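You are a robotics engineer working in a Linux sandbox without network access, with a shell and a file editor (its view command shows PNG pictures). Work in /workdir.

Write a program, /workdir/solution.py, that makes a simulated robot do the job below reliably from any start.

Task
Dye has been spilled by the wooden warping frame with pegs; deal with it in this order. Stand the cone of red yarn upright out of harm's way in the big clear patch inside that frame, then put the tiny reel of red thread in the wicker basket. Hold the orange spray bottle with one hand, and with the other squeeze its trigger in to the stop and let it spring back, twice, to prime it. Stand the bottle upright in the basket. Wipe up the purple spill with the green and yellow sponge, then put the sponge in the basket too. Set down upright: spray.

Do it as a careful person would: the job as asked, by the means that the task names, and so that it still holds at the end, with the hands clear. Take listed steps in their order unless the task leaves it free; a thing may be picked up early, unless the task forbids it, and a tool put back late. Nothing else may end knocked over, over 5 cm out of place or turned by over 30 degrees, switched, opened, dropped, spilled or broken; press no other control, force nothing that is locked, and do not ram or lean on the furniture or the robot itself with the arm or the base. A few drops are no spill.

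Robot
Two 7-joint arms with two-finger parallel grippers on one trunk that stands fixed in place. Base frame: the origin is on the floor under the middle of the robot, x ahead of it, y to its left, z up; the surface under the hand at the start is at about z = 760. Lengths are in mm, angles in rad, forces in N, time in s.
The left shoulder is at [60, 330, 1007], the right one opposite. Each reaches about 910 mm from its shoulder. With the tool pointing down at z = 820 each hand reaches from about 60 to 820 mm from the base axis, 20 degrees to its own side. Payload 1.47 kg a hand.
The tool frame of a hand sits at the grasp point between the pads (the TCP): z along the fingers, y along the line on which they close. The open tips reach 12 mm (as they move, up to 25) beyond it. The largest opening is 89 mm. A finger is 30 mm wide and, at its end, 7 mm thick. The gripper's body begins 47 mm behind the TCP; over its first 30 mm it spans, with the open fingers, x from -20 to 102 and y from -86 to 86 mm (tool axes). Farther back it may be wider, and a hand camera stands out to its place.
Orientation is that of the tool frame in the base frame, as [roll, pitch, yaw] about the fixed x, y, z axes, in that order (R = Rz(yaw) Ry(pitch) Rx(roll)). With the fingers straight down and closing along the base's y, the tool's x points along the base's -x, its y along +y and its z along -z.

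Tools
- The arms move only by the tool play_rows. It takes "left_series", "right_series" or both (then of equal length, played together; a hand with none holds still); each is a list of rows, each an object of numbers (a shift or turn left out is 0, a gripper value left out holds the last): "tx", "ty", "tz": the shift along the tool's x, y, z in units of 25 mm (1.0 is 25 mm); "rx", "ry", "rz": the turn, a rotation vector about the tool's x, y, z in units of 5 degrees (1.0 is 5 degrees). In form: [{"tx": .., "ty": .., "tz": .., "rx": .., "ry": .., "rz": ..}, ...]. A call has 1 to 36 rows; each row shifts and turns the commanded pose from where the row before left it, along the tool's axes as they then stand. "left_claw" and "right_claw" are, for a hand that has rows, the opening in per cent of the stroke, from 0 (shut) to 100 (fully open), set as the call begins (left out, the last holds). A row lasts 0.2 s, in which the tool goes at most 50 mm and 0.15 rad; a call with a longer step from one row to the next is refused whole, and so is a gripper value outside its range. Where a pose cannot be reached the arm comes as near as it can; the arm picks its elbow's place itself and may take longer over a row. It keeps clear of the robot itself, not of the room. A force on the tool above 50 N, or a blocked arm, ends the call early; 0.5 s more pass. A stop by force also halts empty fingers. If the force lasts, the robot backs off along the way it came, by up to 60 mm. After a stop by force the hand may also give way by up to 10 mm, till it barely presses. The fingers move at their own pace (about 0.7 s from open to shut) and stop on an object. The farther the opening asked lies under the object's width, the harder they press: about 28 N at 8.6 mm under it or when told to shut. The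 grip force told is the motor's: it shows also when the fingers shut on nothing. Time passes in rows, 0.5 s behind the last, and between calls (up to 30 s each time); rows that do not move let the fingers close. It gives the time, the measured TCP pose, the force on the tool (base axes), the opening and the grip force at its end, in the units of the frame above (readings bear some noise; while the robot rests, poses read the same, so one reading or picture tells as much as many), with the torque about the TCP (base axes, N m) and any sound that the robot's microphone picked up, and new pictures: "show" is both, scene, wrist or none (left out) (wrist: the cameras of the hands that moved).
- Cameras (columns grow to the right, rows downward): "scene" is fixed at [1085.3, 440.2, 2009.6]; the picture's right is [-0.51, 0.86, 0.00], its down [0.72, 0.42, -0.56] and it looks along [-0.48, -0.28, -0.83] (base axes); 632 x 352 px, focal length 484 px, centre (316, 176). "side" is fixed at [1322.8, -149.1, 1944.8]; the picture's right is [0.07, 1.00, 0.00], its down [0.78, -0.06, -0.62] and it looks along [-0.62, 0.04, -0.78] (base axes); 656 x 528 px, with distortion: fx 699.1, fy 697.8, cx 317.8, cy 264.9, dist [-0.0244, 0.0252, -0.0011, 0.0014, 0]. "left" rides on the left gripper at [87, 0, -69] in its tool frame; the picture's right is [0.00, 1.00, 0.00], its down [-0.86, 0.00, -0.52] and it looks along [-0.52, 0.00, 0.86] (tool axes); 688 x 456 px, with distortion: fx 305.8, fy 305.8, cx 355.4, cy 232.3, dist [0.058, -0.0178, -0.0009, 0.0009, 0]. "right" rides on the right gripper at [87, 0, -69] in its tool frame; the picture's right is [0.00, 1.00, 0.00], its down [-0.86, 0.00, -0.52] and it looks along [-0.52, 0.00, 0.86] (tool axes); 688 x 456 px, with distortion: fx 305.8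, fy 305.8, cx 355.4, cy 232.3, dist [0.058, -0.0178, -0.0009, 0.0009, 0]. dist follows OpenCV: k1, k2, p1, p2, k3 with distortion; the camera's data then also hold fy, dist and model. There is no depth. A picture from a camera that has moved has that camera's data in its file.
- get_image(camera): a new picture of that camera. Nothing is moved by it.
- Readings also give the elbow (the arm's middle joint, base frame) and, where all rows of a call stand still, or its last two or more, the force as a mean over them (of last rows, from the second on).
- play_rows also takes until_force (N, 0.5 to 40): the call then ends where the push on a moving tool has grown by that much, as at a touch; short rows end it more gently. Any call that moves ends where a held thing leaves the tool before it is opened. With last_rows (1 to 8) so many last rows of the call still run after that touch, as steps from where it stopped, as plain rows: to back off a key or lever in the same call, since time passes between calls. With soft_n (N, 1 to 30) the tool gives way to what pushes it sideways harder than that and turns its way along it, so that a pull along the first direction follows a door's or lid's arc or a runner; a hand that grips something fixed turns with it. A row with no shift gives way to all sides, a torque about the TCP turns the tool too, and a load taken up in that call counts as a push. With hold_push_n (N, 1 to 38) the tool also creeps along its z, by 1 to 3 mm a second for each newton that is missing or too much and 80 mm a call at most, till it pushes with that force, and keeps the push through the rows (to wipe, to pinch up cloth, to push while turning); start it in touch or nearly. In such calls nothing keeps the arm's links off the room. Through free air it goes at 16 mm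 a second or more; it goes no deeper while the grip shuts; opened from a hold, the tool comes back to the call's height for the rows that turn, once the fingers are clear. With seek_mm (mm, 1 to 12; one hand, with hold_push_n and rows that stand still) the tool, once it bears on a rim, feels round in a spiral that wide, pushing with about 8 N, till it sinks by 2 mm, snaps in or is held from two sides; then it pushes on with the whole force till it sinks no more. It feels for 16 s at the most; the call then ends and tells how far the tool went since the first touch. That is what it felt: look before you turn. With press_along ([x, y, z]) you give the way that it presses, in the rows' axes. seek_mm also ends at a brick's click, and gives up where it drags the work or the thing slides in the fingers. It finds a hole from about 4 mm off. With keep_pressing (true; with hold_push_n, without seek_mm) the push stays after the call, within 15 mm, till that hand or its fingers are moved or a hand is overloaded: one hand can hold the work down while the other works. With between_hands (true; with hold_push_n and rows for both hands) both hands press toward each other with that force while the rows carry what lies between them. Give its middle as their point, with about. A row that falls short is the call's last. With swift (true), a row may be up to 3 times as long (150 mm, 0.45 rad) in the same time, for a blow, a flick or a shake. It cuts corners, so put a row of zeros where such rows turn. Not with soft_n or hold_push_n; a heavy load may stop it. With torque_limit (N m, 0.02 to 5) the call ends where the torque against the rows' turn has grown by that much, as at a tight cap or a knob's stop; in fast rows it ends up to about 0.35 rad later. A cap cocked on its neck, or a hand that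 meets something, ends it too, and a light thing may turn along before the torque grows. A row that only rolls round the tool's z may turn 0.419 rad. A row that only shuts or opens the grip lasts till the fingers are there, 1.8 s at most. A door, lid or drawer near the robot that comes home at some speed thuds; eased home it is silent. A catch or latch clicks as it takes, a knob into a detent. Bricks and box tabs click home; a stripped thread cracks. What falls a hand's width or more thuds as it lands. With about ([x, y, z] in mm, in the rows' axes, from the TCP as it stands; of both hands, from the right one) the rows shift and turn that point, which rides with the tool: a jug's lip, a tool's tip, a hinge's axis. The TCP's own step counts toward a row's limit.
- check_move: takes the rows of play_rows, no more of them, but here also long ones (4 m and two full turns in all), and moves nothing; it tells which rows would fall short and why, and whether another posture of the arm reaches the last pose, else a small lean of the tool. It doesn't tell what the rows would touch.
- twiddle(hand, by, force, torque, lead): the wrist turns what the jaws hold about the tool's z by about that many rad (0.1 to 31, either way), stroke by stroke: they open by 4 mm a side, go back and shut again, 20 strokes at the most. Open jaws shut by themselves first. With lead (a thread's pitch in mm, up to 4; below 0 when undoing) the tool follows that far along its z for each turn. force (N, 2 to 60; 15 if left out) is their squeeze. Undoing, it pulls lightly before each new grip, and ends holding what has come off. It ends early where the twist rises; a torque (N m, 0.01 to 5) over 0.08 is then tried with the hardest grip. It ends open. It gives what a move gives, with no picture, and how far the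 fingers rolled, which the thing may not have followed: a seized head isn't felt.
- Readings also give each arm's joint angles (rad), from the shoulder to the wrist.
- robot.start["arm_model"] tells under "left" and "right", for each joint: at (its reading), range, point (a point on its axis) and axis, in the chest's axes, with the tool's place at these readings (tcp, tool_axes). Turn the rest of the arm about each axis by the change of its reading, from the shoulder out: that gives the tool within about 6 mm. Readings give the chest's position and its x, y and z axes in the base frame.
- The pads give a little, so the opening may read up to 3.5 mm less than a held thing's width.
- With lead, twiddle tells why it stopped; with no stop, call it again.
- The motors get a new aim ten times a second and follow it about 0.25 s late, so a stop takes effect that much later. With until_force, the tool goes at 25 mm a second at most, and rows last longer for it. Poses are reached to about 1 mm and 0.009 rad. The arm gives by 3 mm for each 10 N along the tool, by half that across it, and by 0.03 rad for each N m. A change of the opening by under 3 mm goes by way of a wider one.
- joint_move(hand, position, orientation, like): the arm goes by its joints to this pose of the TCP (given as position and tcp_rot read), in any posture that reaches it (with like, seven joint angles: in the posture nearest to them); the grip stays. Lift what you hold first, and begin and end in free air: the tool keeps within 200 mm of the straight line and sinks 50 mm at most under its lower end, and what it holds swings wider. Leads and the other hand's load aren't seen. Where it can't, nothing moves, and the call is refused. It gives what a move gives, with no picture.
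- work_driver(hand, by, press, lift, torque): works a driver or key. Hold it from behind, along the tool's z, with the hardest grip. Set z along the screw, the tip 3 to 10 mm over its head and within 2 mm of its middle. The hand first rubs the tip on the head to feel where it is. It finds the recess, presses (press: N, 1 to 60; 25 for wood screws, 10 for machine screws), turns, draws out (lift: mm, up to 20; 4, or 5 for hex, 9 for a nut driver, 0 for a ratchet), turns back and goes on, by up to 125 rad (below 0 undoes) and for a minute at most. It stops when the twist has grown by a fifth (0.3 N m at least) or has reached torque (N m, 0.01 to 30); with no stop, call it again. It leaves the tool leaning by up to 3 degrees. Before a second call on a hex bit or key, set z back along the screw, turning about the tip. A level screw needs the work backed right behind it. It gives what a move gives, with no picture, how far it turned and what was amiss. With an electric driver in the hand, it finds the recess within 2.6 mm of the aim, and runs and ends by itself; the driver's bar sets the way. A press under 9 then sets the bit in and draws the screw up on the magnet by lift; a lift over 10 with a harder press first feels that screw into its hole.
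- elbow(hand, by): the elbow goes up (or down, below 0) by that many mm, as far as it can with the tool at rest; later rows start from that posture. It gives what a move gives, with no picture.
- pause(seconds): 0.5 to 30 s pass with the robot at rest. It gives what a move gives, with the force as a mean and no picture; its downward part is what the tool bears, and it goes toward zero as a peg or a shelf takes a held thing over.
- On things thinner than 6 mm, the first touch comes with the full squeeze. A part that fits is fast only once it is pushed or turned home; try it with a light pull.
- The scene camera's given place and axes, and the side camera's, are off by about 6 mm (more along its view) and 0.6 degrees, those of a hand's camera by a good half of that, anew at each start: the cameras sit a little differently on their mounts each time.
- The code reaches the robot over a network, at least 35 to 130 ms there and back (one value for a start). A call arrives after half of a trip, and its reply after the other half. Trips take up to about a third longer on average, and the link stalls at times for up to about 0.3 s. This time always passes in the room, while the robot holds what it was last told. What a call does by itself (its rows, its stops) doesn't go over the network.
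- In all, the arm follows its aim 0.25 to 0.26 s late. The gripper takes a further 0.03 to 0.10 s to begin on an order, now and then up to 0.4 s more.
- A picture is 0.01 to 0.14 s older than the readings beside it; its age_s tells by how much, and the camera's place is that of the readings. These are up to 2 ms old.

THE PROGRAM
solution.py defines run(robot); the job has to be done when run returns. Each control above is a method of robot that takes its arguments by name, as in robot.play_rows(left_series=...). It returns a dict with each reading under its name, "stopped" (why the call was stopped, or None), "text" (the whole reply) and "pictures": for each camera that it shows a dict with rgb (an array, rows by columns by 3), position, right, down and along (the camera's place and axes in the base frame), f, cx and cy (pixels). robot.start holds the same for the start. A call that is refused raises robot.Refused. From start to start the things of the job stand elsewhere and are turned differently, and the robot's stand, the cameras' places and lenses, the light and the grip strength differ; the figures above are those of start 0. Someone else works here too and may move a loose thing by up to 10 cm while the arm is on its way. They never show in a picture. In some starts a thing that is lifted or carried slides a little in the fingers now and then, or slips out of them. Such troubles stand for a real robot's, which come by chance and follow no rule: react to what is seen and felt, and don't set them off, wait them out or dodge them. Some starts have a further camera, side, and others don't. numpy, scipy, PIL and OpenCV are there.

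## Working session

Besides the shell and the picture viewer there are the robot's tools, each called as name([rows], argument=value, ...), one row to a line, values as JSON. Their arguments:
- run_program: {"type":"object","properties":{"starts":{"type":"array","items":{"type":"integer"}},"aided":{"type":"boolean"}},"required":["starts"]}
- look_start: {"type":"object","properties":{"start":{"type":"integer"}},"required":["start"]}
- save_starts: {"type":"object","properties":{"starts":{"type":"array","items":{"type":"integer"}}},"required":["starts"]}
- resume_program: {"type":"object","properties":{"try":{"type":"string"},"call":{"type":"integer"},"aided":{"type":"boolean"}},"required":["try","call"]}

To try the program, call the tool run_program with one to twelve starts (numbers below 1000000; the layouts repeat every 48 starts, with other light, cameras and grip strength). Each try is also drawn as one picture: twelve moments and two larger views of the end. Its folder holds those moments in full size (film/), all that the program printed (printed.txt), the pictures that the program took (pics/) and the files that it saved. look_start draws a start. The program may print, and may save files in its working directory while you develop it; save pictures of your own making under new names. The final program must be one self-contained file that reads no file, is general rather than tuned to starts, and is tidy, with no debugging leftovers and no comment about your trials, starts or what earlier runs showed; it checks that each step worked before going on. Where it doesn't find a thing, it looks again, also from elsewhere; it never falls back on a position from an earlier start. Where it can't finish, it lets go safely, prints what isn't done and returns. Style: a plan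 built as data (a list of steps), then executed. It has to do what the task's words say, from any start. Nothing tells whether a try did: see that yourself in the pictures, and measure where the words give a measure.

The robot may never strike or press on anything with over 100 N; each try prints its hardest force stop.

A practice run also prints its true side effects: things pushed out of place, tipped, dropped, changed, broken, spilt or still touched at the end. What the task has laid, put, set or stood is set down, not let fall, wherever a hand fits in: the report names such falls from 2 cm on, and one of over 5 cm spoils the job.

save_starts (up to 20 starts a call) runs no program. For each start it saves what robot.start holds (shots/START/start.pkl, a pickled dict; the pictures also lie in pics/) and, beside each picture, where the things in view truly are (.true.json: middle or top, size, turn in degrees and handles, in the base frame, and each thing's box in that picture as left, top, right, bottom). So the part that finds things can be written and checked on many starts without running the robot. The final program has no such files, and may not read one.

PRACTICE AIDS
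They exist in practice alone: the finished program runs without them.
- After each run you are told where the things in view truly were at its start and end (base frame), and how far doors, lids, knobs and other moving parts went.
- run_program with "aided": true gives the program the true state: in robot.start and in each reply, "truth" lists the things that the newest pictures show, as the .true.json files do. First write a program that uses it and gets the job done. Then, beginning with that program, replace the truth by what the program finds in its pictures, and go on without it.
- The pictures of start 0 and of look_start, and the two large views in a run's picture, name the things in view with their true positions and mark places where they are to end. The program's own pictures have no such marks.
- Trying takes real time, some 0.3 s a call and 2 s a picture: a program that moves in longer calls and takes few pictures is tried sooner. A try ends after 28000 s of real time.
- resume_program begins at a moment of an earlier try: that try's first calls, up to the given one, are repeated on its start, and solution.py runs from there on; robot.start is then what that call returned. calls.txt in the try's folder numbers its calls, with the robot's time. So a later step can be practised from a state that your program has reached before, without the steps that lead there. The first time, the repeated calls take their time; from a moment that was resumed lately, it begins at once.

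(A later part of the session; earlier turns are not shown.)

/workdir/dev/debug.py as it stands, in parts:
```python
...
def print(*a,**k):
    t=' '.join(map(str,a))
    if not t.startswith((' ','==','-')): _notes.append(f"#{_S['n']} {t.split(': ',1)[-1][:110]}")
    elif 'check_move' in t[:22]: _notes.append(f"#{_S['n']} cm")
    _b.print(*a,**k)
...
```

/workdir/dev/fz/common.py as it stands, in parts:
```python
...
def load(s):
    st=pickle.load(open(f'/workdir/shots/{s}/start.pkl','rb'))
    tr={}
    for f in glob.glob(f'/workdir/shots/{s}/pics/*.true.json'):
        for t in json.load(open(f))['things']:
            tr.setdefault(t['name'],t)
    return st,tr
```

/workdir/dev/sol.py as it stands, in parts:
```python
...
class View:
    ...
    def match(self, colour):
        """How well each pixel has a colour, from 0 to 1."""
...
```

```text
---------------------------------------------------------------------------------------------------------------------------------------------------------------------------------------------------------------------------------------------------------------------------------------------------------------------------------------------------------------------------------------------------------------------------------------------------------------------------------------------------------------------------------------------------------------------------------------------------------------------------------------------------------------------------------------------------------------------------------------------------------------------------------------------------------------------------------------------------------------------------------------------------------------------------------------------------------------------------------------------------------------------------------------------------------------------------------------------------------------------------------------------------------------------------------------------------------------------------------------------------------------------------------------------------------------------------------------------------------------------------------------------------------------------------------------------------------------------------------------------------------------------------------------------------------------------------------------------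--------------------------------------------------------------------------------------------------------------------------------------------------------------------------------------------------------------------------------------------------------------------------------------------------------------------------------------------------------------------------------------------------------------------------------------------------------------------------------------------------------------------------------------------------------------------------------------------------------------------------------------------------------------------------------------------------------------------------------------------------------------------------------------------------------------------------------------------------------------------------------------------------------------------------------------------------------------------------------
#186 The job is done.

start 157: the program ran to its end; ended at 429 s after 186 calls; force stops 0; side effects: none; picture: runs/029_start157/film.png
truly, at the start (base frame, mm): small yarn cone middle [500.0, 30.0, 847.0], turned -90.0 degrees; space inside the warping board top [750.0, 70.0, 760.0], turned -90.0 degrees; thread spool middle [296.0, -312.0, 781.0], turned 29.0 degrees; wicker basket middle [361.0, 218.0, 805.0], turned -72.0 degrees; stain remover spray middle [441.0, -292.0, 872.0], turned -65.0 degrees; stain remover spray trigger middle [428.0, -265.0, 940.0], turned to -0.0 degrees (shut 0.0, open 20.0); basket top [361.0, 218.0, 768.0], turned -72.0 degrees; sponge middle [301.0, -111.0, 776.0]; taut yarn hank middle [626.0, -50.0, 813.0], turned -90.0 degrees
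truly, at the end (base frame, mm): small yarn cone middle [728.0, 53.0, 847.0], turned -92.0 degrees; space inside the warping board top [750.0, 70.0, 760.0], turned -90.0 degrees; thread spool middle [383.0, 270.0, 789.0], turned -40.0 degrees; wicker basket middle [358.0, 217.0, 805.0], turned -72.0 degrees; stain remover spray middle [315.0, 247.0, 880.0], turned -118.0 degrees; stain remover spray trigger middle [330.0, 274.0, 948.0], turned to -0.0 degrees (shut 0.0, open 20.0); basket top [358.0, 217.0, 768.0], turned -72.0 degrees; sponge middle [383.0, 206.0, 784.0]; yarn scale tare button middle [594.0, 705.0, 781.0], slid to -0.0 (shut 0.0, open 2.0)
truly, parts that move: stain remover spray trigger turns from 0 (shut) to 20 (open) degrees: -0 at the start, -0 to 20 on the way, -0 at the end; yarn scale tare button slides from 0 (shut) to 2 (open) mm: -0 at the start, -0 to -0 on the way, -0 at the end
-------------------------------------------------------------------------------------------------------------------------------------------------------------------------------------------------------------------------------------------------------------------------------------------------------------------------------------------------------------------------------------------------------------------------------------------------------------------------------------------------------------------------------------------------------------------------------------------------------------------------------------------------------------------------------------------------------------------------------------------------------------------------------------------------------------------------------------------------------------------------------------------------------------------------------------------------------------------------------------------------------------------------------------------------------------------------------------------------------------------------------------------------------------------------------------------------------------------------------------------------------------------------------------------------------------------------------------------------------------------------------------------------------------------------------------------------------------------------------------------------------------------------------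--------------------------------------------------------------------------------------------------------------------------------------------------------------------------------------------------------------------------------------------------------------------------------------------------------------------------------------------------------------------------------------------------------------------------------------------------------------------------------------------------------------------------------------------------------------------------------------------------------------------------------------------------------------------------------------------------------------------------------------------------------------------------------------------------------------------------------------------------------------------------------------------------------------------------------------------------------------------------------------
#28 the cone of red yarn touched something on its way | #186 The job is done.

start 158: the program ran to its end; ended at 437 s after 184 calls; force stops 0; side effects: none; picture: runs/029_start158/film.png
truly, at the start (base frame, mm): small yarn cone middle [466.0, 63.0, 847.0], turned 10.0 degrees; space inside the warping board top [750.0, 70.0, 760.0], turned -90.0 degrees; thread spool middle [386.0, -211.0, 781.0], turned 29.0 degrees; wicker basket middle [402.0, 252.0, 805.0], turned 166.0 degrees; stain remover spray middle [456.0, -395.0, 872.0], turned -19.0 degrees; stain remover spray trigger middle [427.0, -386.0, 940.0], turned to -0.0 degrees (shut 0.0, open 20.0); basket top [402.0, 252.0, 768.0], turned 166.0 degrees; sponge middle [316.0, 23.0, 776.0]; taut yarn hank middle [626.0, -50.0, 813.0],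 turned -90.0 degrees
truly, at the end (base frame, mm): small yarn cone middle [746.0, 53.0, 847.0], turned 25.0 degrees; space inside the warping board top [750.0, 70.0, 760.0], turned -90.0 degrees; thread spool middle [437.0, 200.0, 789.0], turned 29.0 degrees; wicker basket middle [406.0, 251.0, 805.0], turned 165.0 degrees; stain remover spray middle [447.0, 284.0, 880.0], turned -59.0 degrees; stain remover spray trigger middle [431.0, 310.0, 948.0], turned to -0.0 degrees (shut 0.0, open 20.0); basket top [406.0, 251.0, 768.0], turned 165.0 degrees; sponge middle [381.0, 237.0, 784.0]; yarn scale tare button middle [594.0, 705.0, 781.0], slid to -0.0 (shut 0.0, open 2.0)
truly, parts that move: stain remover spray trigger turns from 0 (shut) to 20 (open) degrees: -0 at the start, -0 to 20 on the way, -0 at the end; yarn scale tare button slides from 0 (shut) to 2 (open) mm: -0 at the start, -0 to -0 on the way, -0 at the end
------------------------------------------------------------------------------------------------------------------------------------------------------------------------------------------------------------------------------------------------------------------------------------------------------------------------------------------------------------------------------------------------------------------------------------------------------------------------------------------------------------------------------------------------------------------------------------------------------------------------------------------------------------------------------------------------------------------------------------------------------------------------------------------------------------------------------------------------------------------------------------------------------------------------------------------------------------------------------------------------------------------------------------------------------------------------------------------------------------------------------------------------------------------------------------------------------------------------------------------------------------------------------------------------------------------------------------------------------------------------------------------------------------------------------------------------------------------------------------------------------------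---------------------------------------------------------------------------------------------------------------------------------------------------------------------------------------------------------------------------------------------------------------------------------------------------------------------------------------------------------------------------------------------------------------------------------------------------------------------------------------------------------------------------------------------------------------------------------------------------------------------------------------------------------------------------------------------------------------------------------------------------------------------------------------------------------------------------------------------------------------------------------------------------------------------------------------------------------------------------------------------------------
#31 the cone of red yarn touched something on its way | #184 The job is done.

start 159: the program ran to its end; ended at 410 s after 179 calls; force stops 0; side effects: none; picture: runs/029_start159/film.png
truly, at the start (base frame, mm): small yarn cone middle [503.0, 102.0, 847.0], turned -46.0 degrees; space inside the warping board top [800.0, 120.0, 760.0], turned -90.0 degrees; thread spool middle [378.0, -141.0, 781.0], turned -139.0 degrees; wicker basket middle [450.0, 308.0, 805.0], turned 29.0 degrees; stain remover spray middle [493.0, -236.0, 872.0], turned -112.0 degrees; stain remover spray trigger middle [504.0, -208.0, 940.0], turned to -0.0 degrees (shut 0.0, open 20.0); basket top [450.0, 308.0, 768.0], turned 29.0 degrees; sponge middle [395.0, 22.0, 776.0]
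truly, at the end (base frame, mm): small yarn cone middle [788.0, 97.0, 848.0], turned -32.0 degrees; space inside the warping board top [800.0, 120.0, 760.0], turned -90.0 degrees; thread spool middle [433.0, 249.0, 789.0], turned 172.0 degrees; wicker basket middle [448.0, 307.0, 805.0], turned 29.0 degrees; stain remover spray middle [402.0, 324.0, 880.0], turned -106.0 degrees; stain remover spray trigger middle [410.0, 354.0, 948.0], turned to -0.0 degrees (shut 0.0, open 20.0); basket top [448.0, 307.0, 768.0], turned 29.0 degrees; sponge middle [473.0, 300.0, 784.0]
truly, parts that move: stain remover spray trigger turns from 0 (shut) to 20 (open) degrees: -0 at the start, -0 to 20 on the way, -0 at the end
-----------------------------------------------------------------------------------------------------------------------------------------------------------------------------------------------------------------------------------------------------------------------------------------------------------------------------------------------------------------------------------------------------------------------------------------------------------------------------------------------------------------------------------------------------------------------------------------------------------------------------------------------------------------------------------------------------------------------------------------------------------------------------------------------------------------------------------------------------------------------------------------------------------------------------------------------------------------------------------------------------------------------------------------------------------------------------------------------------------------------------------------------------------------------------------------------------------------------------------------------------------------------------------------------------------------------------------------------------------------------------------------------------------------------------------------------------------------------------------------------------------------------------------------------------------------------------------------------------------------------------------------------------------------------------------------------------------------------------------------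------------------------------------------------------------------------------------------------------------------------------------------------------------------------------------------------------------------------------------------------------------------------------------------------------------------------------------------------------------------------------------------------------------------------------------------------------------------------------------------------------------------------------------------------------------------------------------------------------------------------------------------------------------------------------------------------------------------------------------------------------------------------------------------------------------------------------------
#179 The job is done.

start 160: the program ran to its end; ended at 377 s after 163 calls; force stops 0; side effects: none; picture: runs/029_start160/film.png
truly, at the start (base frame, mm): small yarn cone middle [437.0, 72.0, 847.0], turned -44.0 degrees; space inside the warping board top [750.0, 120.0, 760.0], turned -90.0 degrees; thread spool middle [354.0, -259.0, 781.0], turned 12.0 degrees; wicker basket middle [399.0, 277.0, 805.0], turned -51.0 degrees; stain remover spray middle [437.0, -234.0, 872.0], turned 125.0 degrees; stain remover spray trigger middle [454.0, -259.0, 940.0], turned to -0.0 degrees (shut 0.0, open 20.0); basket top [399.0, 277.0, 768.0], turned -51.0 degrees; sponge middle [310.0, 28.0, 776.0]; taut yarn hank middle [626.0, 0.0, 813.0], turned -90.0 degrees
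truly, at the end (base frame, mm): small yarn cone middle [744.0, 102.0, 847.0], turned -59.0 degrees; space inside the warping board top [750.0, 120.0, 760.0], turned -90.0 degrees; thread spool middle [391.0, 221.0, 789.0], turned -72.0 degrees; wicker basket middle [398.0, 276.0, 805.0], turned -51.0 degrees; stain remover spray middle [348.0, 268.0, 880.0], turned 84.0 degrees; stain remover spray trigger middle [345.0, 238.0, 948.0], turned to -0.0 degrees (shut 0.0, open 20.0); basket top [398.0, 276.0, 768.0], turned -51.0 degrees; sponge middle [426.0, 274.0, 784.0]
truly, parts that move: stain remover spray trigger turns from 0 (shut) to 20 (open) degrees: -0 at the start, -0 to 20 on the way, -0 at the end
----------------------------------------------------------------------------------------------------------------------------------------------------------------------------------------------------------------------------------------------------------------------------------------------------------------------------------------------------------------------------------------------------------------------------------------------------------------------------------------------------------------------------------------------------------------------------------------------------------------------------------------------------------------------------------------------------------------------------------------------------------------------------------------------------------------------------------------------------------------------------------------------------------------------------------------------------------------------------------------------------------------------------------------------------------------------------------------------------------------------------------------------------------------------------------------------------------------------------------------------------------------------------------------------------------------------------------------------------------------------------------------------------------------------------------------------------------------------------------------------------------------------------------------------------------------------------------------------------------------------------------------------------------------------------------------------------------------------------------------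-------------------------------------------------------------------------------------------------------------------------------------------------------------------------------------------------------------------------------------------------------------------------------------------------------------------------------------------------------------------------------------------------------------------------------------------------------------------------------------------------------------------------------------------------------------------------------------------------------------------------------------------------------------------------------------------------------------------------------------------------------------------------------------------------------------------------------------
#163 The job is done.

start 161: the program ran to its end; ended at 591 s after 270 calls; force stops 0; side effects: none; picture: runs/029_start161/film.png
truly, at the start (base frame, mm): small yarn cone middle [546.0, 56.0, 847.0], turned -26.0 degrees; space inside the warping board top [800.0, 70.0, 760.0], turned -90.0 degrees; thread spool middle [353.0, -121.0, 781.0], turned -97.0 degrees; wicker basket middle [460.0, 230.0, 805.0], turned -90.0 degrees; stain remover spray middle [518.0, -439.0, 872.0], turned 123.0 degrees; stain remover spray trigger middle [534.0, -465.0, 940.0], turned to -0.0 degrees (shut 0.0, open 20.0); basket top [460.0, 230.0, 768.0], turned -90.0 degrees; sponge middle [351.0, -24.0, 776.0]; taut yarn hank middle [676.0, -50.0, 813.0], turned -90.0 degrees
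truly, at the end (base frame, mm): small yarn cone middle [784.0, 48.0, 847.0], turned -8.0 degrees; space inside the warping board top [800.0, 70.0, 760.0], turned -90.0 degrees; thread spool middle [506.0, 272.0, 782.0], turned 44.0 degrees; wicker basket middle [460.0, 231.0, 805.0], turned -90.0 degrees; stain remover spray middle [429.0, 275.0, 880.0], turned -134.0 degrees; stain remover spray trigger middle [450.0, 296.0, 948.0], turned to -0.0 degrees (shut 0.0, open 20.0); basket top [460.0, 231.0, 768.0], turned -90.0 degrees; sponge middle [478.0, 211.0, 784.0]
truly, parts that move: stain remover spray trigger turns from 0 (shut) to 20 (open) degrees: -0 at the start, -0 to 20 on the way, -0 at the end
------------------------------------------------------------------------------------------------------------------------------------------------------------------------------------------------------------------------------------------------------------------------------------------------------------------------------------------------------------------------------------------------------------------------------------------------------------------------------------------------------------------------------------------------------------------------------------------------------------------------------------------------------------------------------------------------------------------------------------------------------------------------------------------------------------------------------------------------------------------------------------------------------------------------------------------------------------------------------------------------------------------------------------------------------------------------------------------------------------------------------------------------------------------------------------------------------------------------------------------------------------------------------------------------------------------------------------------------------------------------------------------------------------------------------------------------------------------------------------------------------------------------------------------------------------------------------------------------------------------------------------------------------------------------------------------------------------------------------------------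----------------------------------------------------------------------------------------------------------------------------------------------------------------------------------------------------------------------------------------------------------------------------------------------------------------------------------------------------------------------------------------------------------------------------------------------------------------------------------------------------------------------------------------------------------------------------------------------------------------------------------------------------------
#50 the reel of red thread slipped out of the fingers | #74 the reel of red thread slipped out of the fingers | #136 the reel of red thread slipped out of the fingers | #270 The job is done.

start 162: the program ran to its end; ended at 473 s after 220 calls; force stops 0; side effects: none; picture: runs/029_start162/film.png
truly, at the start (base frame, mm): small yarn cone middle [299.0, -125.0, 847.0], turned 88.0 degrees; space inside the warping board top [700.0, 70.0, 760.0], turned -90.0 degrees; thread spool middle [250.0, 84.0, 781.0], turned 152.0 degrees; wicker basket middle [369.0, 255.0, 805.0], turned -85.0 degrees; stain remover spray middle [455.0, -231.0, 872.0], turned 56.0 degrees; stain remover spray trigger middle [438.0, -257.0, 940.0], turned to -0.0 degrees (shut 0.0, open 20.0); basket top [369.0, 255.0, 768.0], turned -85.0 degrees; sponge middle [326.0, -2.0, 776.0]; taut yarn hank middle [576.0, -50.0, 813.0], turned -90.0 degrees
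truly, at the end (base frame, mm): small yarn cone middle [687.0, 49.0, 848.0], turned 121.0 degrees; thread spool middle [331.0, 211.0, 789.0], turned -25.0 degrees; wicker basket middle [368.0, 260.0, 805.0], turned -86.0 degrees; stain remover spray middle [339.0, 301.0, 880.0], turned -130.0 degrees; stain remover spray trigger middle [359.0, 325.0, 948.0], turned to -0.0 degrees (shut 0.0, open 20.0); basket top [368.0, 260.0, 768.0], turned -86.0 degrees; sponge middle [390.0, 241.0, 784.0]; yarn scale tare button middle [544.0, 705.0, 781.0], slid to -0.0 (shut 0.0, open 2.0)
truly, parts that move: stain remover spray trigger turns from 0 (shut) to 20 (open) degrees: -0 at the start, -0 to 20 on the way, -0 at the end; yarn scale tare button slides from 0 (shut) to 2 (open) mm: -0 at the start, -0 to -0 on the way, -0 at the end
--------------------------------------------------------------------------------------------------------------------------------------------------------------------------------------------------------------------------------------------------------------------------------------------------------------------------------------------------------------------------------------------------------------------------------------------------------------------------------------------------------------------------------------------------------------------------------------------------------------------------------------------------------------------------------------------------------------------------------------------------------------------------------------------------------------------------------------------------------------------------------------------------------------------------------------------------------------------------------------------------------------------------------------------------------------------------------------------------------------------------------------------------------------------------------------------------------------------------------------------------------------------------------------------------------------------------------------------------------------------------------------------------------------------------------------------------------------------------------------------------------------------------------------------------------------------------------------------------------------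-------------------------------------------------------------------------------------------------------------------------------------------------------------------------------------------------------------------------------------------------------------------------------------------------------------------------------------------------------------------------------------------------------------------------------------------------------------------------------------------------------------------------------------------------------------------------------------------------------------------------------------------------------------------------------------------------------------------------------------------------------------------------------------------------------------------------------------------------------------------------------------------------------------------
#107 the spray bottle slid in the fingers | #220 The job is done.

start 163: the program ran to its end; ended at 492 s after 238 calls; force stops 0; side effects: none; picture: runs/029_start163/film.png
truly, at the start (base frame, mm): small yarn cone middle [532.0, 14.0, 847.0], turned 148.0 degrees; space inside the warping board top [800.0, 70.0, 760.0], turned -90.0 degrees; thread spool middle [376.0, -279.0, 781.0], turned 134.0 degrees; wicker basket middle [461.0, 257.0, 805.0], turned 72.0 degrees; stain remover spray middle [440.0, -247.0, 872.0], turned -96.0 degrees; stain remover spray trigger middle [443.0, -216.0, 940.0], turned to -0.0 degrees (shut 0.0, open 20.0); basket top [461.0, 257.0, 768.0], turned 72.0 degrees; sponge middle [382.0, -1.0, 776.0]
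truly, at the end (base frame, mm): small yarn cone middle [798.0, 37.0, 847.0], turned 160.0 degrees; space inside the warping board top [800.0, 70.0, 760.0], turned -90.0 degrees; thread spool middle [513.0, 274.0, 789.0], turned 103.0 degrees; wicker basket middle [461.0, 257.0, 805.0], turned 72.0 degrees; stain remover spray middle [478.0, 214.0, 880.0], turned 27.0 degrees; stain remover spray trigger middle [451.0, 200.0, 948.0], turned to -0.0 degrees (shut 0.0, open 20.0); basket top [461.0, 257.0, 768.0], turned 72.0 degrees; sponge middle [446.0, 283.0, 784.0]
truly, parts that move: stain remover spray trigger turns from 0 (shut) to 20 (open) degrees: -0 at the start, -0 to 20 on the way, -0 at the end
--------------------------------------------------------------------------------------------------------------------------------------------------------------------------------------------------------------------------------------------------------------------------------------------------------------------------------------------------------------------------------------------------------------------------------------------------------------------------------------------------------------------------------------------------------------------------------------------------------------------------------------------------------------------------------------------------------------------------------------------------------------------------------------------------------------------------------------------------------------------------------------------------------------------------------------------------------------------------------------------------------------------------------------------------------------------------------------------------------------------------------------------------------------------------------------------------------------------------------------------------------------------------------------------------------------------------------------------------------------------------------------------------------------------------------------------------------------------------------------------------------------------------------------------------------------------------------------------------------------------------------------------------------------------------------------------------------------------------------------------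-----------------------------------------------------------------------------------------------------------------------------------------------------------------------------------------------------------------------------------------------------------------------------------------------------------------------------------------------------------------------------------------------------------------------------------------------------------------------------------------------------------------------------------------------------------------------------------------------------------------------------------------------------------------------------------------------------------------
#28 the cone of red yarn touched something on its way | #51 the cone of red yarn touched something on its way | #238 The job is done.
```

```bash
cd /workdir/dev; grep -v " image " /workdir/runs/029_start197/printed.txt | awk '{ if (match($0,/^  #[0-9]+/)) n=substr($0,4,RLENGTH-3)+0; if (n>=61 && n<=90) print }' | cut -c1-230 | sed -e 's/, /,/g'; echo;  grep -v " image " /workdir/runs/029_start245/printed.txt | grep -E "stand_up|tip_up|come_to" | sed -n 12,28p | cut -c1-160 | sed -e 's/, /,/g'; ls /workdir/runs/029_start293 /workdir/runs/029_start155
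```

```text
  #63 t=142 l 2r {'left_claw': 50.6} at [351,510,1101] tilt 0 w 45.1 g 0 F [0.0,-0.4,0.2] el [-52,392,1277] [fingers <take <stand_up]  
  #64 t=150 l 31r  at [228,-257,1028] tilt 15 w 45.1 g 0 F [-0.8,0.7,0.0] el [81,89,1182] [move <travel <come_to]  
     look ('left',) 0.1s: bottle[258,-202,782] sl95 e[-1,1,0] Tsl95; basket[346,311,804] e[-4,3,0] a0; sponge[285,63,776] e[-3,5,0] a1  
  #66 t=151 l 1r  at [228,-257,1028] tilt 15 w 45.1 g 0 F [0.5,0.0,-0.2] el [81,89,1182] [move <come_to <take]  
  #67 t=160 l 36r {'until_force': 6.0} at [235,-246,850] tilt 15 w 45.1 g 0 F [-0.1,-0.1,0.2] el [93,102,1197] [move <feel <come_to]  
  #68 t=161 l 2r {'until_force': 6.0} at [236,-246,845] tilt 15 w 45.1 g 0 F [-0.4,0.4,0.2] el [98,105,1197] [move <feel <come_to]  
     look ('left',) 0.1s: bottle[260,-198,782] sl95 e[1,5,0] Tsl95  
  #70 t=162 l 11r {'until_force': 6.0} at [236,-246,845] tilt 15 w 45.1 g 0 F [0.1,-0.2,-0.3] el [101,101,1198] [move <feel <come_to]  
prime the spray bottle: the left arm fell short
  #71 t=164 l 2r {'left_claw': 61.8} at [236,-246,845] tilt 15 w 55.2 g 0 F [-1.2,0.2,0.6] el [101,101,1198] [fingers <recover]  
  #72 t=167 l 13r  at [236,-246,1031] tilt 15 w 55.2 g 0 F [0.3,0.8,-0.3] el [73,102,1196] [move <back_off <recover]  
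  #74 t=172 l 19r  at [385,308,1042] tilt 0 w 55.2 g 0 F [-0.1,1.3,1.1] el [10,507,1239] [move <travel <look_at]  
     look ('left',) 0.1s: basket[345,308,804] e[-5,0,0] a-1; sponge[285,63,776] e[-3,5,0] a1; reel[370,260,790] e[-5,0,0]  
  #76 t=176 l 15r  at [350,510,1099] tilt 0 w 55.2 g 0 F [0.4,-0.1,-0.2] el [-61,440,1258] [move <travel <park]  
  #77 elbow {'hand': 'left','by': 34.0} -> [-49,381,1280] 
     look ('scene','left','right') 0.4s: cone[687,115,847] e[-5,1,0]; bottle[260,-198,782] sl95 e[1,5,0] Tsl95; basket[345,308,804] e[-5,0,0] a-1; sponge[285,63,776] e[-3,5,0] a1; reel[370,260,790] e[-5,0,0] 
  #82 t=184 l 2r {'left_claw': 50.6} at [350,509,1099] tilt 0 w 45.2 g 0 F [0.6,0.5,0.1] el [-52,383,1279] [fingers <take <stand_up]  
  #83 t=192 l 31r  at [229,-253,1029] tilt 15 w 45.2 g 0 F [-0.5,0.2,0.0] el [76,90,1183] [move <travel <come_to]  
     look ('left',) 0.1s: bottle[260,-198,782] sl95 e[1,5,0] Tsl95; basket[345,308,804] e[-5,0,0] a-1; sponge[285,63,776] e[-3,5,0] a1  
  #85 t=193 l 1r  at [229,-253,1030] tilt 15 w 45.2 g 0 F [0.0,0.0,0.4] el [78,94,1185] [move <come_to <take]  
  #86 t=201 l 36r {'until_force': 6.0} at [238,-241,852] tilt 15 w 45.2 g 0 F [0.6,-0.1,0.5] el [82,103,1197] [move <feel <come_to]  
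  #87 t=203 l 2r {'until_force': 6.0} at [239,-241,841] tilt 15 w 45.2 g 0 F [0.5,-0.3,0.6] el [88,101,1196] [move <feel <come_to]  
     look ('left',) 0.1s: bottle[260,-198,782] sl95 e[1,5,0] Tsl95  
  #89 t=205 l 9r {'until_force': 6.0} at [240,-240,828] tilt 15 w 45.2 g 0 F [-0.4,0.3,0.2] el [102,101,1195] [move <feel <come_to]  
prime the spray bottle: the left arm fell short
  #90 t=207 l 2r {'left_claw': 61.8} at [240,-240,828] tilt 15 w 55.3 g 0 F [0.4,0.7,0.2] el [102,101,1195] [fingers <recover]  

  #71 t=159 l 1r  at [232,-262,1032] tilt 15 w 45.2 g 0 F [0.0,0.2,0.5] el [142,87,1156] [move <come_to <take]  
  #72 t=167 l 36r {'until_force': 6.0} at [239,-252,856] tilt 15 w 45.2 g 0 F [0.6,0.4,1.3] el [212,119,1149] [move <feel <come_to]  
  #73 t=168 l 3r {'until_force': 6.0} at [240,-252,841] tilt 15 w 45.2 g 0 F [-0.2,0.4,-1.0] el [219,118,1142] [move <feel <come_to]  
  #75 t=173 l 10r {'until_force': 6.0} at [242,-240,796] tilt 15 w 45.2 g 0 F [0.6,0.6,0.0] el [225,121,1132] [move <feel <come_to]  
  #77 t=176 l 1r {'until_force': 6.0} at [245,-239,796] tilt 15 w 45.2 g 0 F [-0.4,0.7,0.0] el [231,121,1135] [move <feel <come_to]  
  #78 t=178 l 2r {'left_claw': 0.0} at [244,-239,796] tilt 15 w 34.2 g 25 F [0.5,1.1,0.7] el [231,121,1135] [fingers <take <stand_up]  
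  #80 t=185 l 32r  at [331,-112,922] tilt 71 w 34.2 g 25 F [0.5,0.5,-5.4] el [319,468,972] [move <tip_up <stand_up] STOP stopped in row 31 (left hand): th
  #81 t=192 l 29r  at [243,-240,798] tilt 14 w 33.7 g 25 F [1.3,0.1,-4.3] el [227,124,1136] [move <tip_up <stand_up]  
  #82 t=194 l 12r {'until_force': 3.0} at [243,-240,797] tilt 15 w 33.7 g 25 F [-1.1,0.4,-3.6] el [227,120,1138] [move <lower <tip_up] STOP stopped in row
  #87 t=202 l 2r {'left_claw': 50.6} at [233,-257,1029] tilt 15 w 45.4 g 0 F [-0.2,-0.4,-0.4] el [144,90,1160] [fingers <take <stand_up]  
  #88 t=204 l 6r  at [238,-251,1029] tilt 5 w 45.4 g 0 F [0.9,-0.3,-0.6] el [221,186,1215] [move <travel <come_to]  
  #90 t=206 l 1r  at [237,-252,1028] tilt 5 w 45.4 g 0 F [-0.7,-0.1,0.2] el [221,186,1215] [move <come_to <take]  
  #91 t=214 l 36r {'until_force': 6.0} at [246,-236,850] tilt 5 w 45.4 g 0 F [0.1,0.3,0.4] el [259,195,1183] [move <feel <come_to]  
  #92 t=215 l 2r {'until_force': 6.0} at [248,-235,840] tilt 5 w 45.4 g 0 F [-0.3,-0.7,0.0] el [263,197,1179] [move <feel <come_to]  
  #94 t=218 l 9r {'until_force': 6.0} at [244,-238,796] tilt 5 w 45.4 g 0 F [0.7,1.1,0.5] el [268,184,1162] [move <feel <come_to]  
  #96 t=223 l 2r {'left_claw': 0.0} at [244,-238,797] tilt 5 w 32.9 g 25 F [0.2,-0.4,0.2] el [268,184,1162] [fingers <take <stand_up]  
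  #98 t=229 l 27r  at [302,-155,915] tilt 74 w 32.9 g 25 F [0.8,0.3,-0.1] el [339,435,993] [move <tip_up <stand_up] STOP stopped in row 20 (left hand): th
/workdir/runs/029_start155:
pics
printed.txt
solution.py

/workdir/runs/029_start293:
pics
printed.txt
solution.py
```

```bash
cd /workdir/runs; grep -v " image " 029_start245/printed.txt | awk '{ if (match($0,/^  #[0-9]+/)) n=substr($0,4,RLENGTH-3)+0; if (n>=80 && n<=125) print }' | cut -c1-290 | sed -e 's/, /,/g' -e 's/the commanded pose.*//' | grep -v "come_to"; for r in 293 155; do echo $r; wc -l 029_start$r/printed.txt; tail -3 029_start$r/printed.txt | cut -c1-250; ls 029_start$r/pics | wc -l; done
```

```text
  #80 t=185 l 32r  at [331,-112,922] tilt 71 w 34.2 g 25 F [0.5,0.5,-5.4] el [319,468,972] [move <tip_up <stand_up] STOP stopped in row 31 (left hand): the arm was blocked; 
  #81 t=192 l 29r  at [243,-240,798] tilt 14 w 33.7 g 25 F [1.3,0.1,-4.3] el [227,124,1136] [move <tip_up <stand_up]  
  #82 t=194 l 12r {'until_force': 3.0} at [243,-240,797] tilt 15 w 33.7 g 25 F [-1.1,0.4,-3.6] el [227,120,1138] [move <lower <tip_up] STOP stopped in row 3 (left hand): the force on the tool changed by as much as was asked; 
  #83 t=195 l 2r {'left_claw': 50.6} at [244,-240,797] tilt 15 w 45.4 g 0 F [0.1,-0.2,0.7] el [227,120,1138] [fingers <let_go <leave]  
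  #84 t=199 l 16r  at [233,-257,1029] tilt 15 w 45.4 g 0 F [1.1,0.2,-0.1] el [144,90,1160] [move <back_off <leave]  
     look ('left',) 0.1s: bottle[260,-199,782] sl95 e[3,6,0] Tsl95; basket[348,306,804] e[3,10,0] a3; sponge[289,61,776] e[1,3,0] a0  
  #87 t=202 l 2r {'left_claw': 50.6} at [233,-257,1029] tilt 15 w 45.4 g 0 F [-0.2,-0.4,-0.4] el [144,90,1160] [fingers <take <stand_up]  
     look ('left',) 0.1s: bottle[260,-199,782] sl95 e[3,6,0] Tsl95  
     look ('left',) 0.1s: bottle[256,-203,782] sl95 e[-1,2,0] Tsl95  
     look ('left',) 1.1s: bottle[255,-203,782] sl95 e[-2,2,0] Tsl95  
  #96 t=223 l 2r {'left_claw': 0.0} at [244,-238,797] tilt 5 w 32.9 g 25 F [0.2,-0.4,0.2] el [268,184,1162] [fingers <take <stand_up]  
  #98 t=229 l 27r  at [302,-155,915] tilt 74 w 32.9 g 25 F [0.8,0.3,-0.1] el [339,435,993] [move <tip_up <stand_up] STOP stopped in row 20 (left hand): the arm was blocked (forearm on something outside); 
  #99 t=234 l 19r  at [245,-240,800] tilt 5 w 32.9 g 25 F [-1.5,-1.2,1.0] el [253,178,1175] [move <tip_up <stand_up]  
  #100 t=236 l 12r {'until_force': 3.0} at [246,-239,797] tilt 5 w 32.9 g 24 F [-1.0,-0.5,0.8] el [252,177,1178] [move <lower <tip_up] STOP stopped in row 3 (left hand): the force on the tool changed by as much as was asked; 
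  #101 t=237 l 2r {'left_claw': 50.6} at [246,-239,797] tilt 5 w 45.5 g 0 F [-0.3,0.3,0.1] el [252,177,1178] [fingers <let_go <leave]  
  #102 t=241 l 16r  at [232,-255,1029] tilt 5 w 45.5 g 0 F [0.1,-0.1,-0.4] el [202,187,1226] [move <back_off <leave]  
     look ('left',) 0.1s: bottle[256,-203,782] sl95 e[-3,3,0] Tsl95  
  #105 t=246 l 2r {'left_claw': 50.6} at [232,-255,1029] tilt 5 w 45.5 g 0 F [0.5,-0.4,-0.3] el [202,187,1226] [fingers <take <stand_up]  
     look ('left',) 0.2s: bottle[256,-203,782] sl95 e[-3,3,0] Tsl95; basket[348,306,804] e[13,24,0] a2; sponge[289,61,776] e[1,3,0] a0  
     look ('left',) 0.7s: bottle[258,-203,782] sl95 e[-1,3,0] Tsl95  
     look ('left',) 0.6s: bottle[260,-202,782] sl95 e[1,4,0] Tsl95  
  #115 t=267 l 2r {'left_claw': 0.0} at [245,-244,796] tilt 15 w 32.4 g 25 F [0.2,0.0,-0.4] el [211,111,1146] [fingers <take <stand_up]  
  #117 t=275 l 32r  at [333,-100,915] tilt 80 w 31.9 g 25 F [0.1,-0.1,-4.9] el [311,490,966] [move <tip_up <stand_up]  
  #118 t=277 l 12r {'until_force': 3.0} at [334,-99,911] tilt 80 w 31.9 g 25 F [-0.3,0.3,-3.6] el [309,490,963] [move <lower <tip_up] STOP stopped in row 5 (left hand): the force on the tool changed by as much as was asked; 
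  #119 t=278 l 2r {'left_claw': 50.6} at [334,-100,911] tilt 80 w 44.9 g 0 F [0.3,-0.5,-0.3] el [307,486,964] [fingers <let_go <leave]  
  #120 t=280 l 5r  at [366,-47,911] tilt 80 w 44.9 g 0 F [0.1,0.3,0.1] el [285,519,960] [move <back_off <leave]  
     look ('left',) 0.1s: bottle[313,-112,872] e[-3,-2,0] a8  
  #123 t=283 l 2r {'left_claw': 78.7} at [366,-48,911] tilt 80 w 70.0 g 0 F [-0.2,0.3,0.7] el [285,522,962] [fingers <take <take_for]  
     look ('left',) 0.3s: bottle[317,-114,872] e[1,-4,0] a0; basket[334,273,804] e[-1,-9,0] a0; sponge[289,61,776] e[1,3,0] a0; reel[385,317,790] e[0,-11,0]  
293
54 029_start293/printed.txt
  #42 t=97 l 2r {'left_claw': 67.4} at [348, 510, 1098] tilt 0 w 59.7 g 0 F [0.3, -0.2, 0.9] el [-31, 321, 1290] [fingers <take <take_for]  
  #43 t=102 l 22r  at [443, -180, 1032] tilt 20 w 59.7 g 0 F [-0.4, 0.6, 0.6] el [168, 241, 1271] [move <travel <come_to]  
  #44 image left [view <look <_dlook <come_to]
42
155
14 029_start155/printed.txt
  #10 image left [view <look <_dlook <look_at]
     look ('left',) 0.1s: cone[501, 26, 847] e[1, -4, 0]; reel[367, -162, 782] e[-2, 5, 0]  
  #11 image scene [view <align_scene <get_bearings]
18
```

View /workdir/runs/029_start245/film.png

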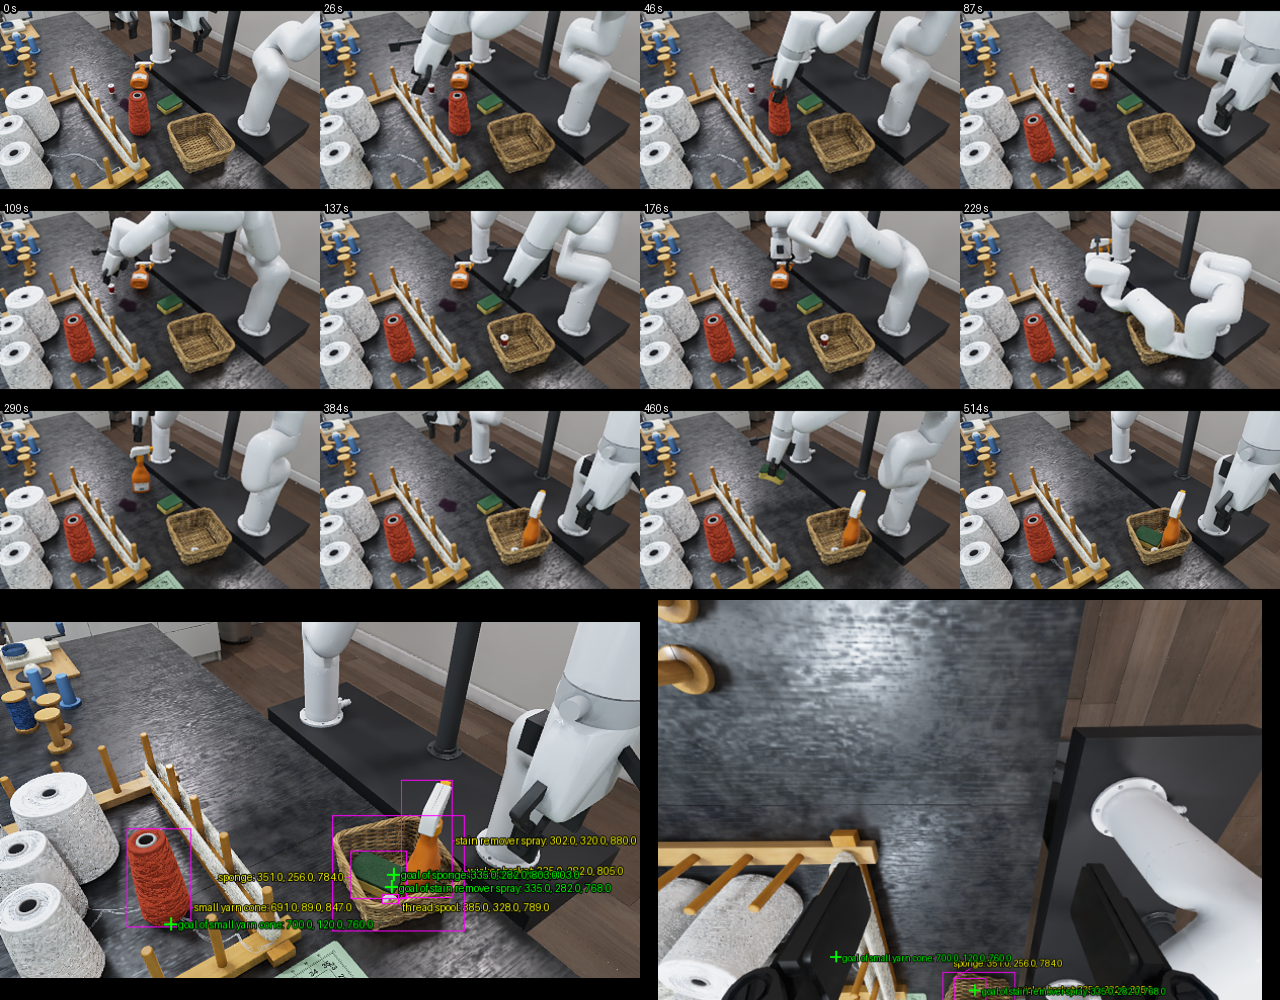

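```bash
cd /workdir/runs; python3 - <<'E'
import glob,re,collections
low=collections.defaultdict(list)
for f in sorted(glob.glob('02[3-9]_*/printed.txt')):
    per=collections.defaultdict(lambda:9999)
    for l in open(f):
        m=re.match(r'  #(\d+) t=\d+ ([lr]) .* el \[(.*?)\] \[(.*?)\]',l)
        if m:
            z=eval(m.group(3))[2]; k=m.group(4)
            per[k]=min(per[k],z)
    for k,z in per.items(): low[k].append((z,f.split('/')[0][-7:]))
for k,v in sorted(low.items(),key=lambda kv:min(kv[1])):
    v.sort()
    if v[0][0]<1120: print(k,len(v),v[:4],'median',v[len(v)//2][0])
E
python3 - <<'E'
import pickle,numpy as np
s=pickle.load(open('/workdir/shots/0/start.pkl','rb'))
for k,v in s['arm_model']['left'].items(): print(k,np.round(v,3).tolist())
E
```

```text
move <lower <set_down 59 [(901, 'start46'), (1039, 'start42'), (1099, 'tart134'), (1122, 'start41')] median 1184
fingers <let_go <leave 59 [(901, 'start46'), (964, 'tart245'), (1039, 'start42'), (1080, 'tart149')] median 1181
move <travel <set_down 59 [(957, 'start46'), (1104, 'start42'), (1124, 'start41'), (1127, 'start25')] median 1189
move <back_off <leave 59 [(960, 'tart245'), (1009, 'tart149'), (1050, 'start46'), (1069, 'start42')] median 1206
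fingers <take <take_for 59 [(962, 'tart245'), (1110, 'tart152'), (1152, 'start25'), (1154, 'tart149')] median 1223
move <lower <tip_up 3 [(963, 'tart245'), (1082, 'tart149'), (1114, 'start53')] median 1082
move <tip_up <stand_up 3 [(966, 'tart245'), (1086, 'tart149'), (1116, 'start53')] median 1086
fingers <recover 6 [(1014, 'tart149'), (1188, 'tart197'), (1248, 'tart150'), (1261, 'tart138')] median 1261
_dplay <fingers <let_go 12 [(1038, 'start64'), (1174, 'start65'), (1174, 'start68'), (1183, 'start67')] median 1216
_dplay <move <lower 12 [(1038, 'start64'), (1173, 'start68'), (1174, 'start65'), (1183, 'start67')] median 1221
move <back_off <recover 8 [(1049, 'tart149'), (1196, 'tart197'), (1254, 'tart150'), (1260, 'tart138')] median 1289
_dplay <move <travel 12 [(1050, 'start64'), (1158, 'start61'), (1179, 'start65'), (1188, 'start67')] median 1198
move <feel <come_to 59 [(1090, 'tart149'), (1111, 'tart152'), (1115, 'start53'), (1132, 'tart245')] median 1218
fingers <take <stand_up 4 [(1090, 'tart149'), (1115, 'start53'), (1135, 'tart245'), (1275, 'tart197')] median 1135
_dplay <move <back_off 12 [(1098, 'start64'), (1181, 'start68'), (1198, 'start61'), (1201, 'start65')] median 1220
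move <wipe 33 [(1114, 'tart149'), (1134, 'tart148'), (1137, 'tart146'), (1152, 'tart144')] median 1212
move <take_for <fetch 59 [(1115, 'tart152'), (1157, 'start25'), (1157, 'tart149'), (1169, 'start46')] median 1226
at [1.769, -0.532, -1.116, 1.9, -0.474, 1.502, -2.392]
range [[-3.054, 3.054], [-2.025, 2.059], [-3.054, 3.054], [-0.052, 3.159], [-3.054, 3.054], [-1.658, 3.107], [-3.054, 3.054]]
point [[60.0, 330.0, 0.0], [60.0, 330.0, 0.0], [89.3, 475.6, 252.6], [131.6, 446.8, 264.3], [409.3, 236.7, 309.8], [409.3, 236.7, 309.8], [465.0, 184.9, 212.8]]
axis [[0.0, 0.0, -1.0], [0.98, -0.197, 0.0], [-0.1, -0.497, -0.862], [0.583, 0.672, -0.455], [-0.73, 0.68, 0.068], [0.681, 0.732, 0.0], [-0.001, 0.0, 1.0]]Traceback (most recent call last):
  File "<stdin>", line 3, in <module>
    return _wrapfunc(a, 'round', decimals=decimals, out=out)
    return _wrapit(obj, method, *args, **kwds)
    result = getattr(arr, method)(*args, **kwds)
numpy._core._exceptions._UFuncOutputCastingError: Cannot cast ufunc 'multiply' output from dtype('float64') to dtype('bool') with casting rule 'same_kind'
```

```bash
cd /workdir/runs; for r in 023_start46 023_start42; do echo $r; grep -v " image " $r/printed.txt | grep -E "^  #|^==" | sed -E 's/ w [0-9.]+ g [0-9]+ F \[[^]]*\]//' | awk '{ l[NR]=$0; if (match($0,/el \[[^]]*\]/)) { s=substr($0,RSTART+4,RLENGTH-5); split(s,a,", "); if (a[3]<1110) hit[NR]=1 } } END { for(i=1;i<=NR;i++) if (hit[i]||hit[i+1]||hit[i+2]||hit[i+3]||hit[i+4]) print l[i] }' | cut -c1-150; done
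```

```text
023_start46
  #46 t=107 l 1r {'until_force': 6.0} at [315, -219, 850] tilt 30 el [225, 154, 1184] [move <feel <come_to]  
  #48 t=110 l 10r {'until_force': 6.0} at [316, -220, 805] tilt 30 el [233, 146, 1163] [move <feel <come_to]  
  #50 t=112 l 2r {'left_claw': 0.0} at [316, -220, 805] tilt 30 el [233, 146, 1163] [fingers <take <take_for]  
  #51 t=114 l 3r  at [316, -220, 822] tilt 30 el [231, 150, 1169] [move <take_for <fetch]  
  #53 t=122 l 36r  at [333, 266, 938] tilt 30 el [-18, 611, 957] [move <travel <set_down]  
  #54 t=124 l 2r  at [333, 265, 889] tilt 30 el [-59, 603, 979] [move <travel <set_down]  
  #94 t=165 l 36r {'until_force': 6.0} at [430, 72, 849] tilt 20 el [218, 464, 1220] [move <feel <come_to]  
  #96 t=169 l 10r {'until_force': 6.0} at [430, 71, 805] tilt 20 el [239, 449, 1214] [move <feel <come_to]  
  #98 t=170 l 2r {'left_claw': 0.0} at [430, 72, 805] tilt 20 el [239, 449, 1214] [fingers <take <take_for]  
  #99 t=172 l 3r  at [430, 72, 822] tilt 20 el [234, 451, 1219] [move <take_for <fetch]  
  #101 t=177 l 16r  at [332, 266, 903] tilt 20 el [-11, 617, 1030] [move <travel <set_down]  
  #104 t=179 l 4r  at [332, 265, 903] tilt 20 el [-11, 617, 1030] [move <travel <set_down]  
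  #105 t=183 l 16r {'until_force': 4.0} at [332, 266, 829] tilt 20 el [-19, 616, 979] [move <lower <set_down]  
  #106 t=188 l 18r {'until_force': 3.0} at [331, 266, 813] tilt 20 el [-15, 595, 901] [move <lower <set_down] STOP stopped in row 16 (left hand): the 
  #107 t=189 l 2r {'left_claw': 44.9} at [331, 266, 813] tilt 20 el [-15, 595, 901] [fingers <let_go <leave]  
  #108 t=193 l 15r  at [332, 268, 1030] tilt 20 el [57, 626, 1050] [move <back_off <leave]  
023_start42
  #151 t=328 r 8r  at [415, -140, 934] tilt 90 el [177, -329, 1279] [move <prime <carry_out]  
  #153 t=331 r 7r  at [414, -221, 1105] tilt 90 el [58, -355, 1306] [move <prime <carry_out]  
  #154 t=335 r 15r  at [351, -509, 1098] tilt 0 el [-31, -330, 1288] [move <travel <park]  
== stand the spray bottle in the basket
  #156 t=352 l 28r {'until_force': 4.0} at [300, 226, 1086] tilt 10 el [188, 583, 1104] [move <travel <set_down]  
  #159 t=354 l 4r {'until_force': 4.0} at [300, 226, 1086] tilt 10 el [188, 583, 1104] [move <travel <set_down]  
  #160 t=359 l 19r {'until_force': 4.0} at [300, 226, 997] tilt 10 el [174, 605, 1046] [move <lower <set_down]  
  #161 t=361 l 18r {'until_force': 3.0} at [300, 226, 983] tilt 10 el [170, 603, 1039] [move <lower <set_down] STOP stopped in row 10 (left hand): the
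  #162 t=363 l 2r {'left_claw': 78.7} at [300, 225, 982] tilt 10 el [171, 606, 1039] [fingers <let_go <leave]  
  #163 t=365 l 4r  at [302, 226, 1030] tilt 10 el [180, 599, 1069] [move <back_off <leave]  
```

```bash
cd /workdir/runs; grep -H "fell short\|was blocked" 0{1,2}*/printed.txt | grep -v "^[^:]*:  #\|^[^:]*:#" | cut -c1-150 | uniq -c; cd ../dev;  grep -c "job is done" fz/f2.txt;  grep -v "job is done" fz/f2.txt | grep -v -E '^[0-9]+ [0-9]+s' | sort | uniq -c; grep -h '!!' fz/f2.txt | cut -c1-300
```

```text
      1 013_start5/printed.txt:prime the spray bottle: the left arm fell short
      7 021_start25/printed.txt:put the reel of red thread in the basket: the right arm fell short
      7 021_start26/printed.txt:see that all is still in place: the left arm fell short
      1 021_start28/printed.txt:prime the spray bottle: the right arm fell short
      1 028_start149/printed.txt:prime the spray bottle: the right arm stopped in row 5 (right hand): the arm was blocked (upper arm on something outside); th
     12 029_start197/printed.txt:prime the spray bottle: the left arm fell short
125
      1 Not done: wipe up the spill; put the sponge in the basket; see that all is still in place
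      2 wipe up the spill: there is no way to take the sponge
2063 16s calls 121 rows 966 pics 40 cone[485, 31] spra[479, -367] spon[371, -12] reel[310, -109] wick[387, 198] F[626.0, -50.0], l takes cone(40,0,5), l takes reel(20,0,15), r takes spra(0,0,7), l takes spra(10,0,7), r takes spon(0,0,25), !!right twist 210 stretch 648 at [ 414.  211. 1066.] [[40.0, 
2105 11s calls 104 rows 903 pics 35 cone[517, 114] spra[402, -259] spon[381, -49] reel[453, -192] wick[410, 290] F[676.0, 0.0], l takes cone(40,0,5), !!left twist 248 stretch 646 at [ 570.  -94. 1030.], !!left twist 254 stretch 646 at [ 541. -118. 1030.], l takes reel(20,0,15), l takes spra(30,0,7),
2110 18s calls 122 rows 1055 pics 40 cone[478, 80] spra[321, -118] spon[320, 93] reel[353, -205] wick[294, 303] F[576.0, 0.0], l takes cone(20,0,5), l takes reel(10,0,15), !!left twist 38 stretch 649 at [ 355. -206. 1064.], l takes spra(10,0,7), r takes spon(0,0,16), l takes spon(0,15,25) [[-31.0, 3
```

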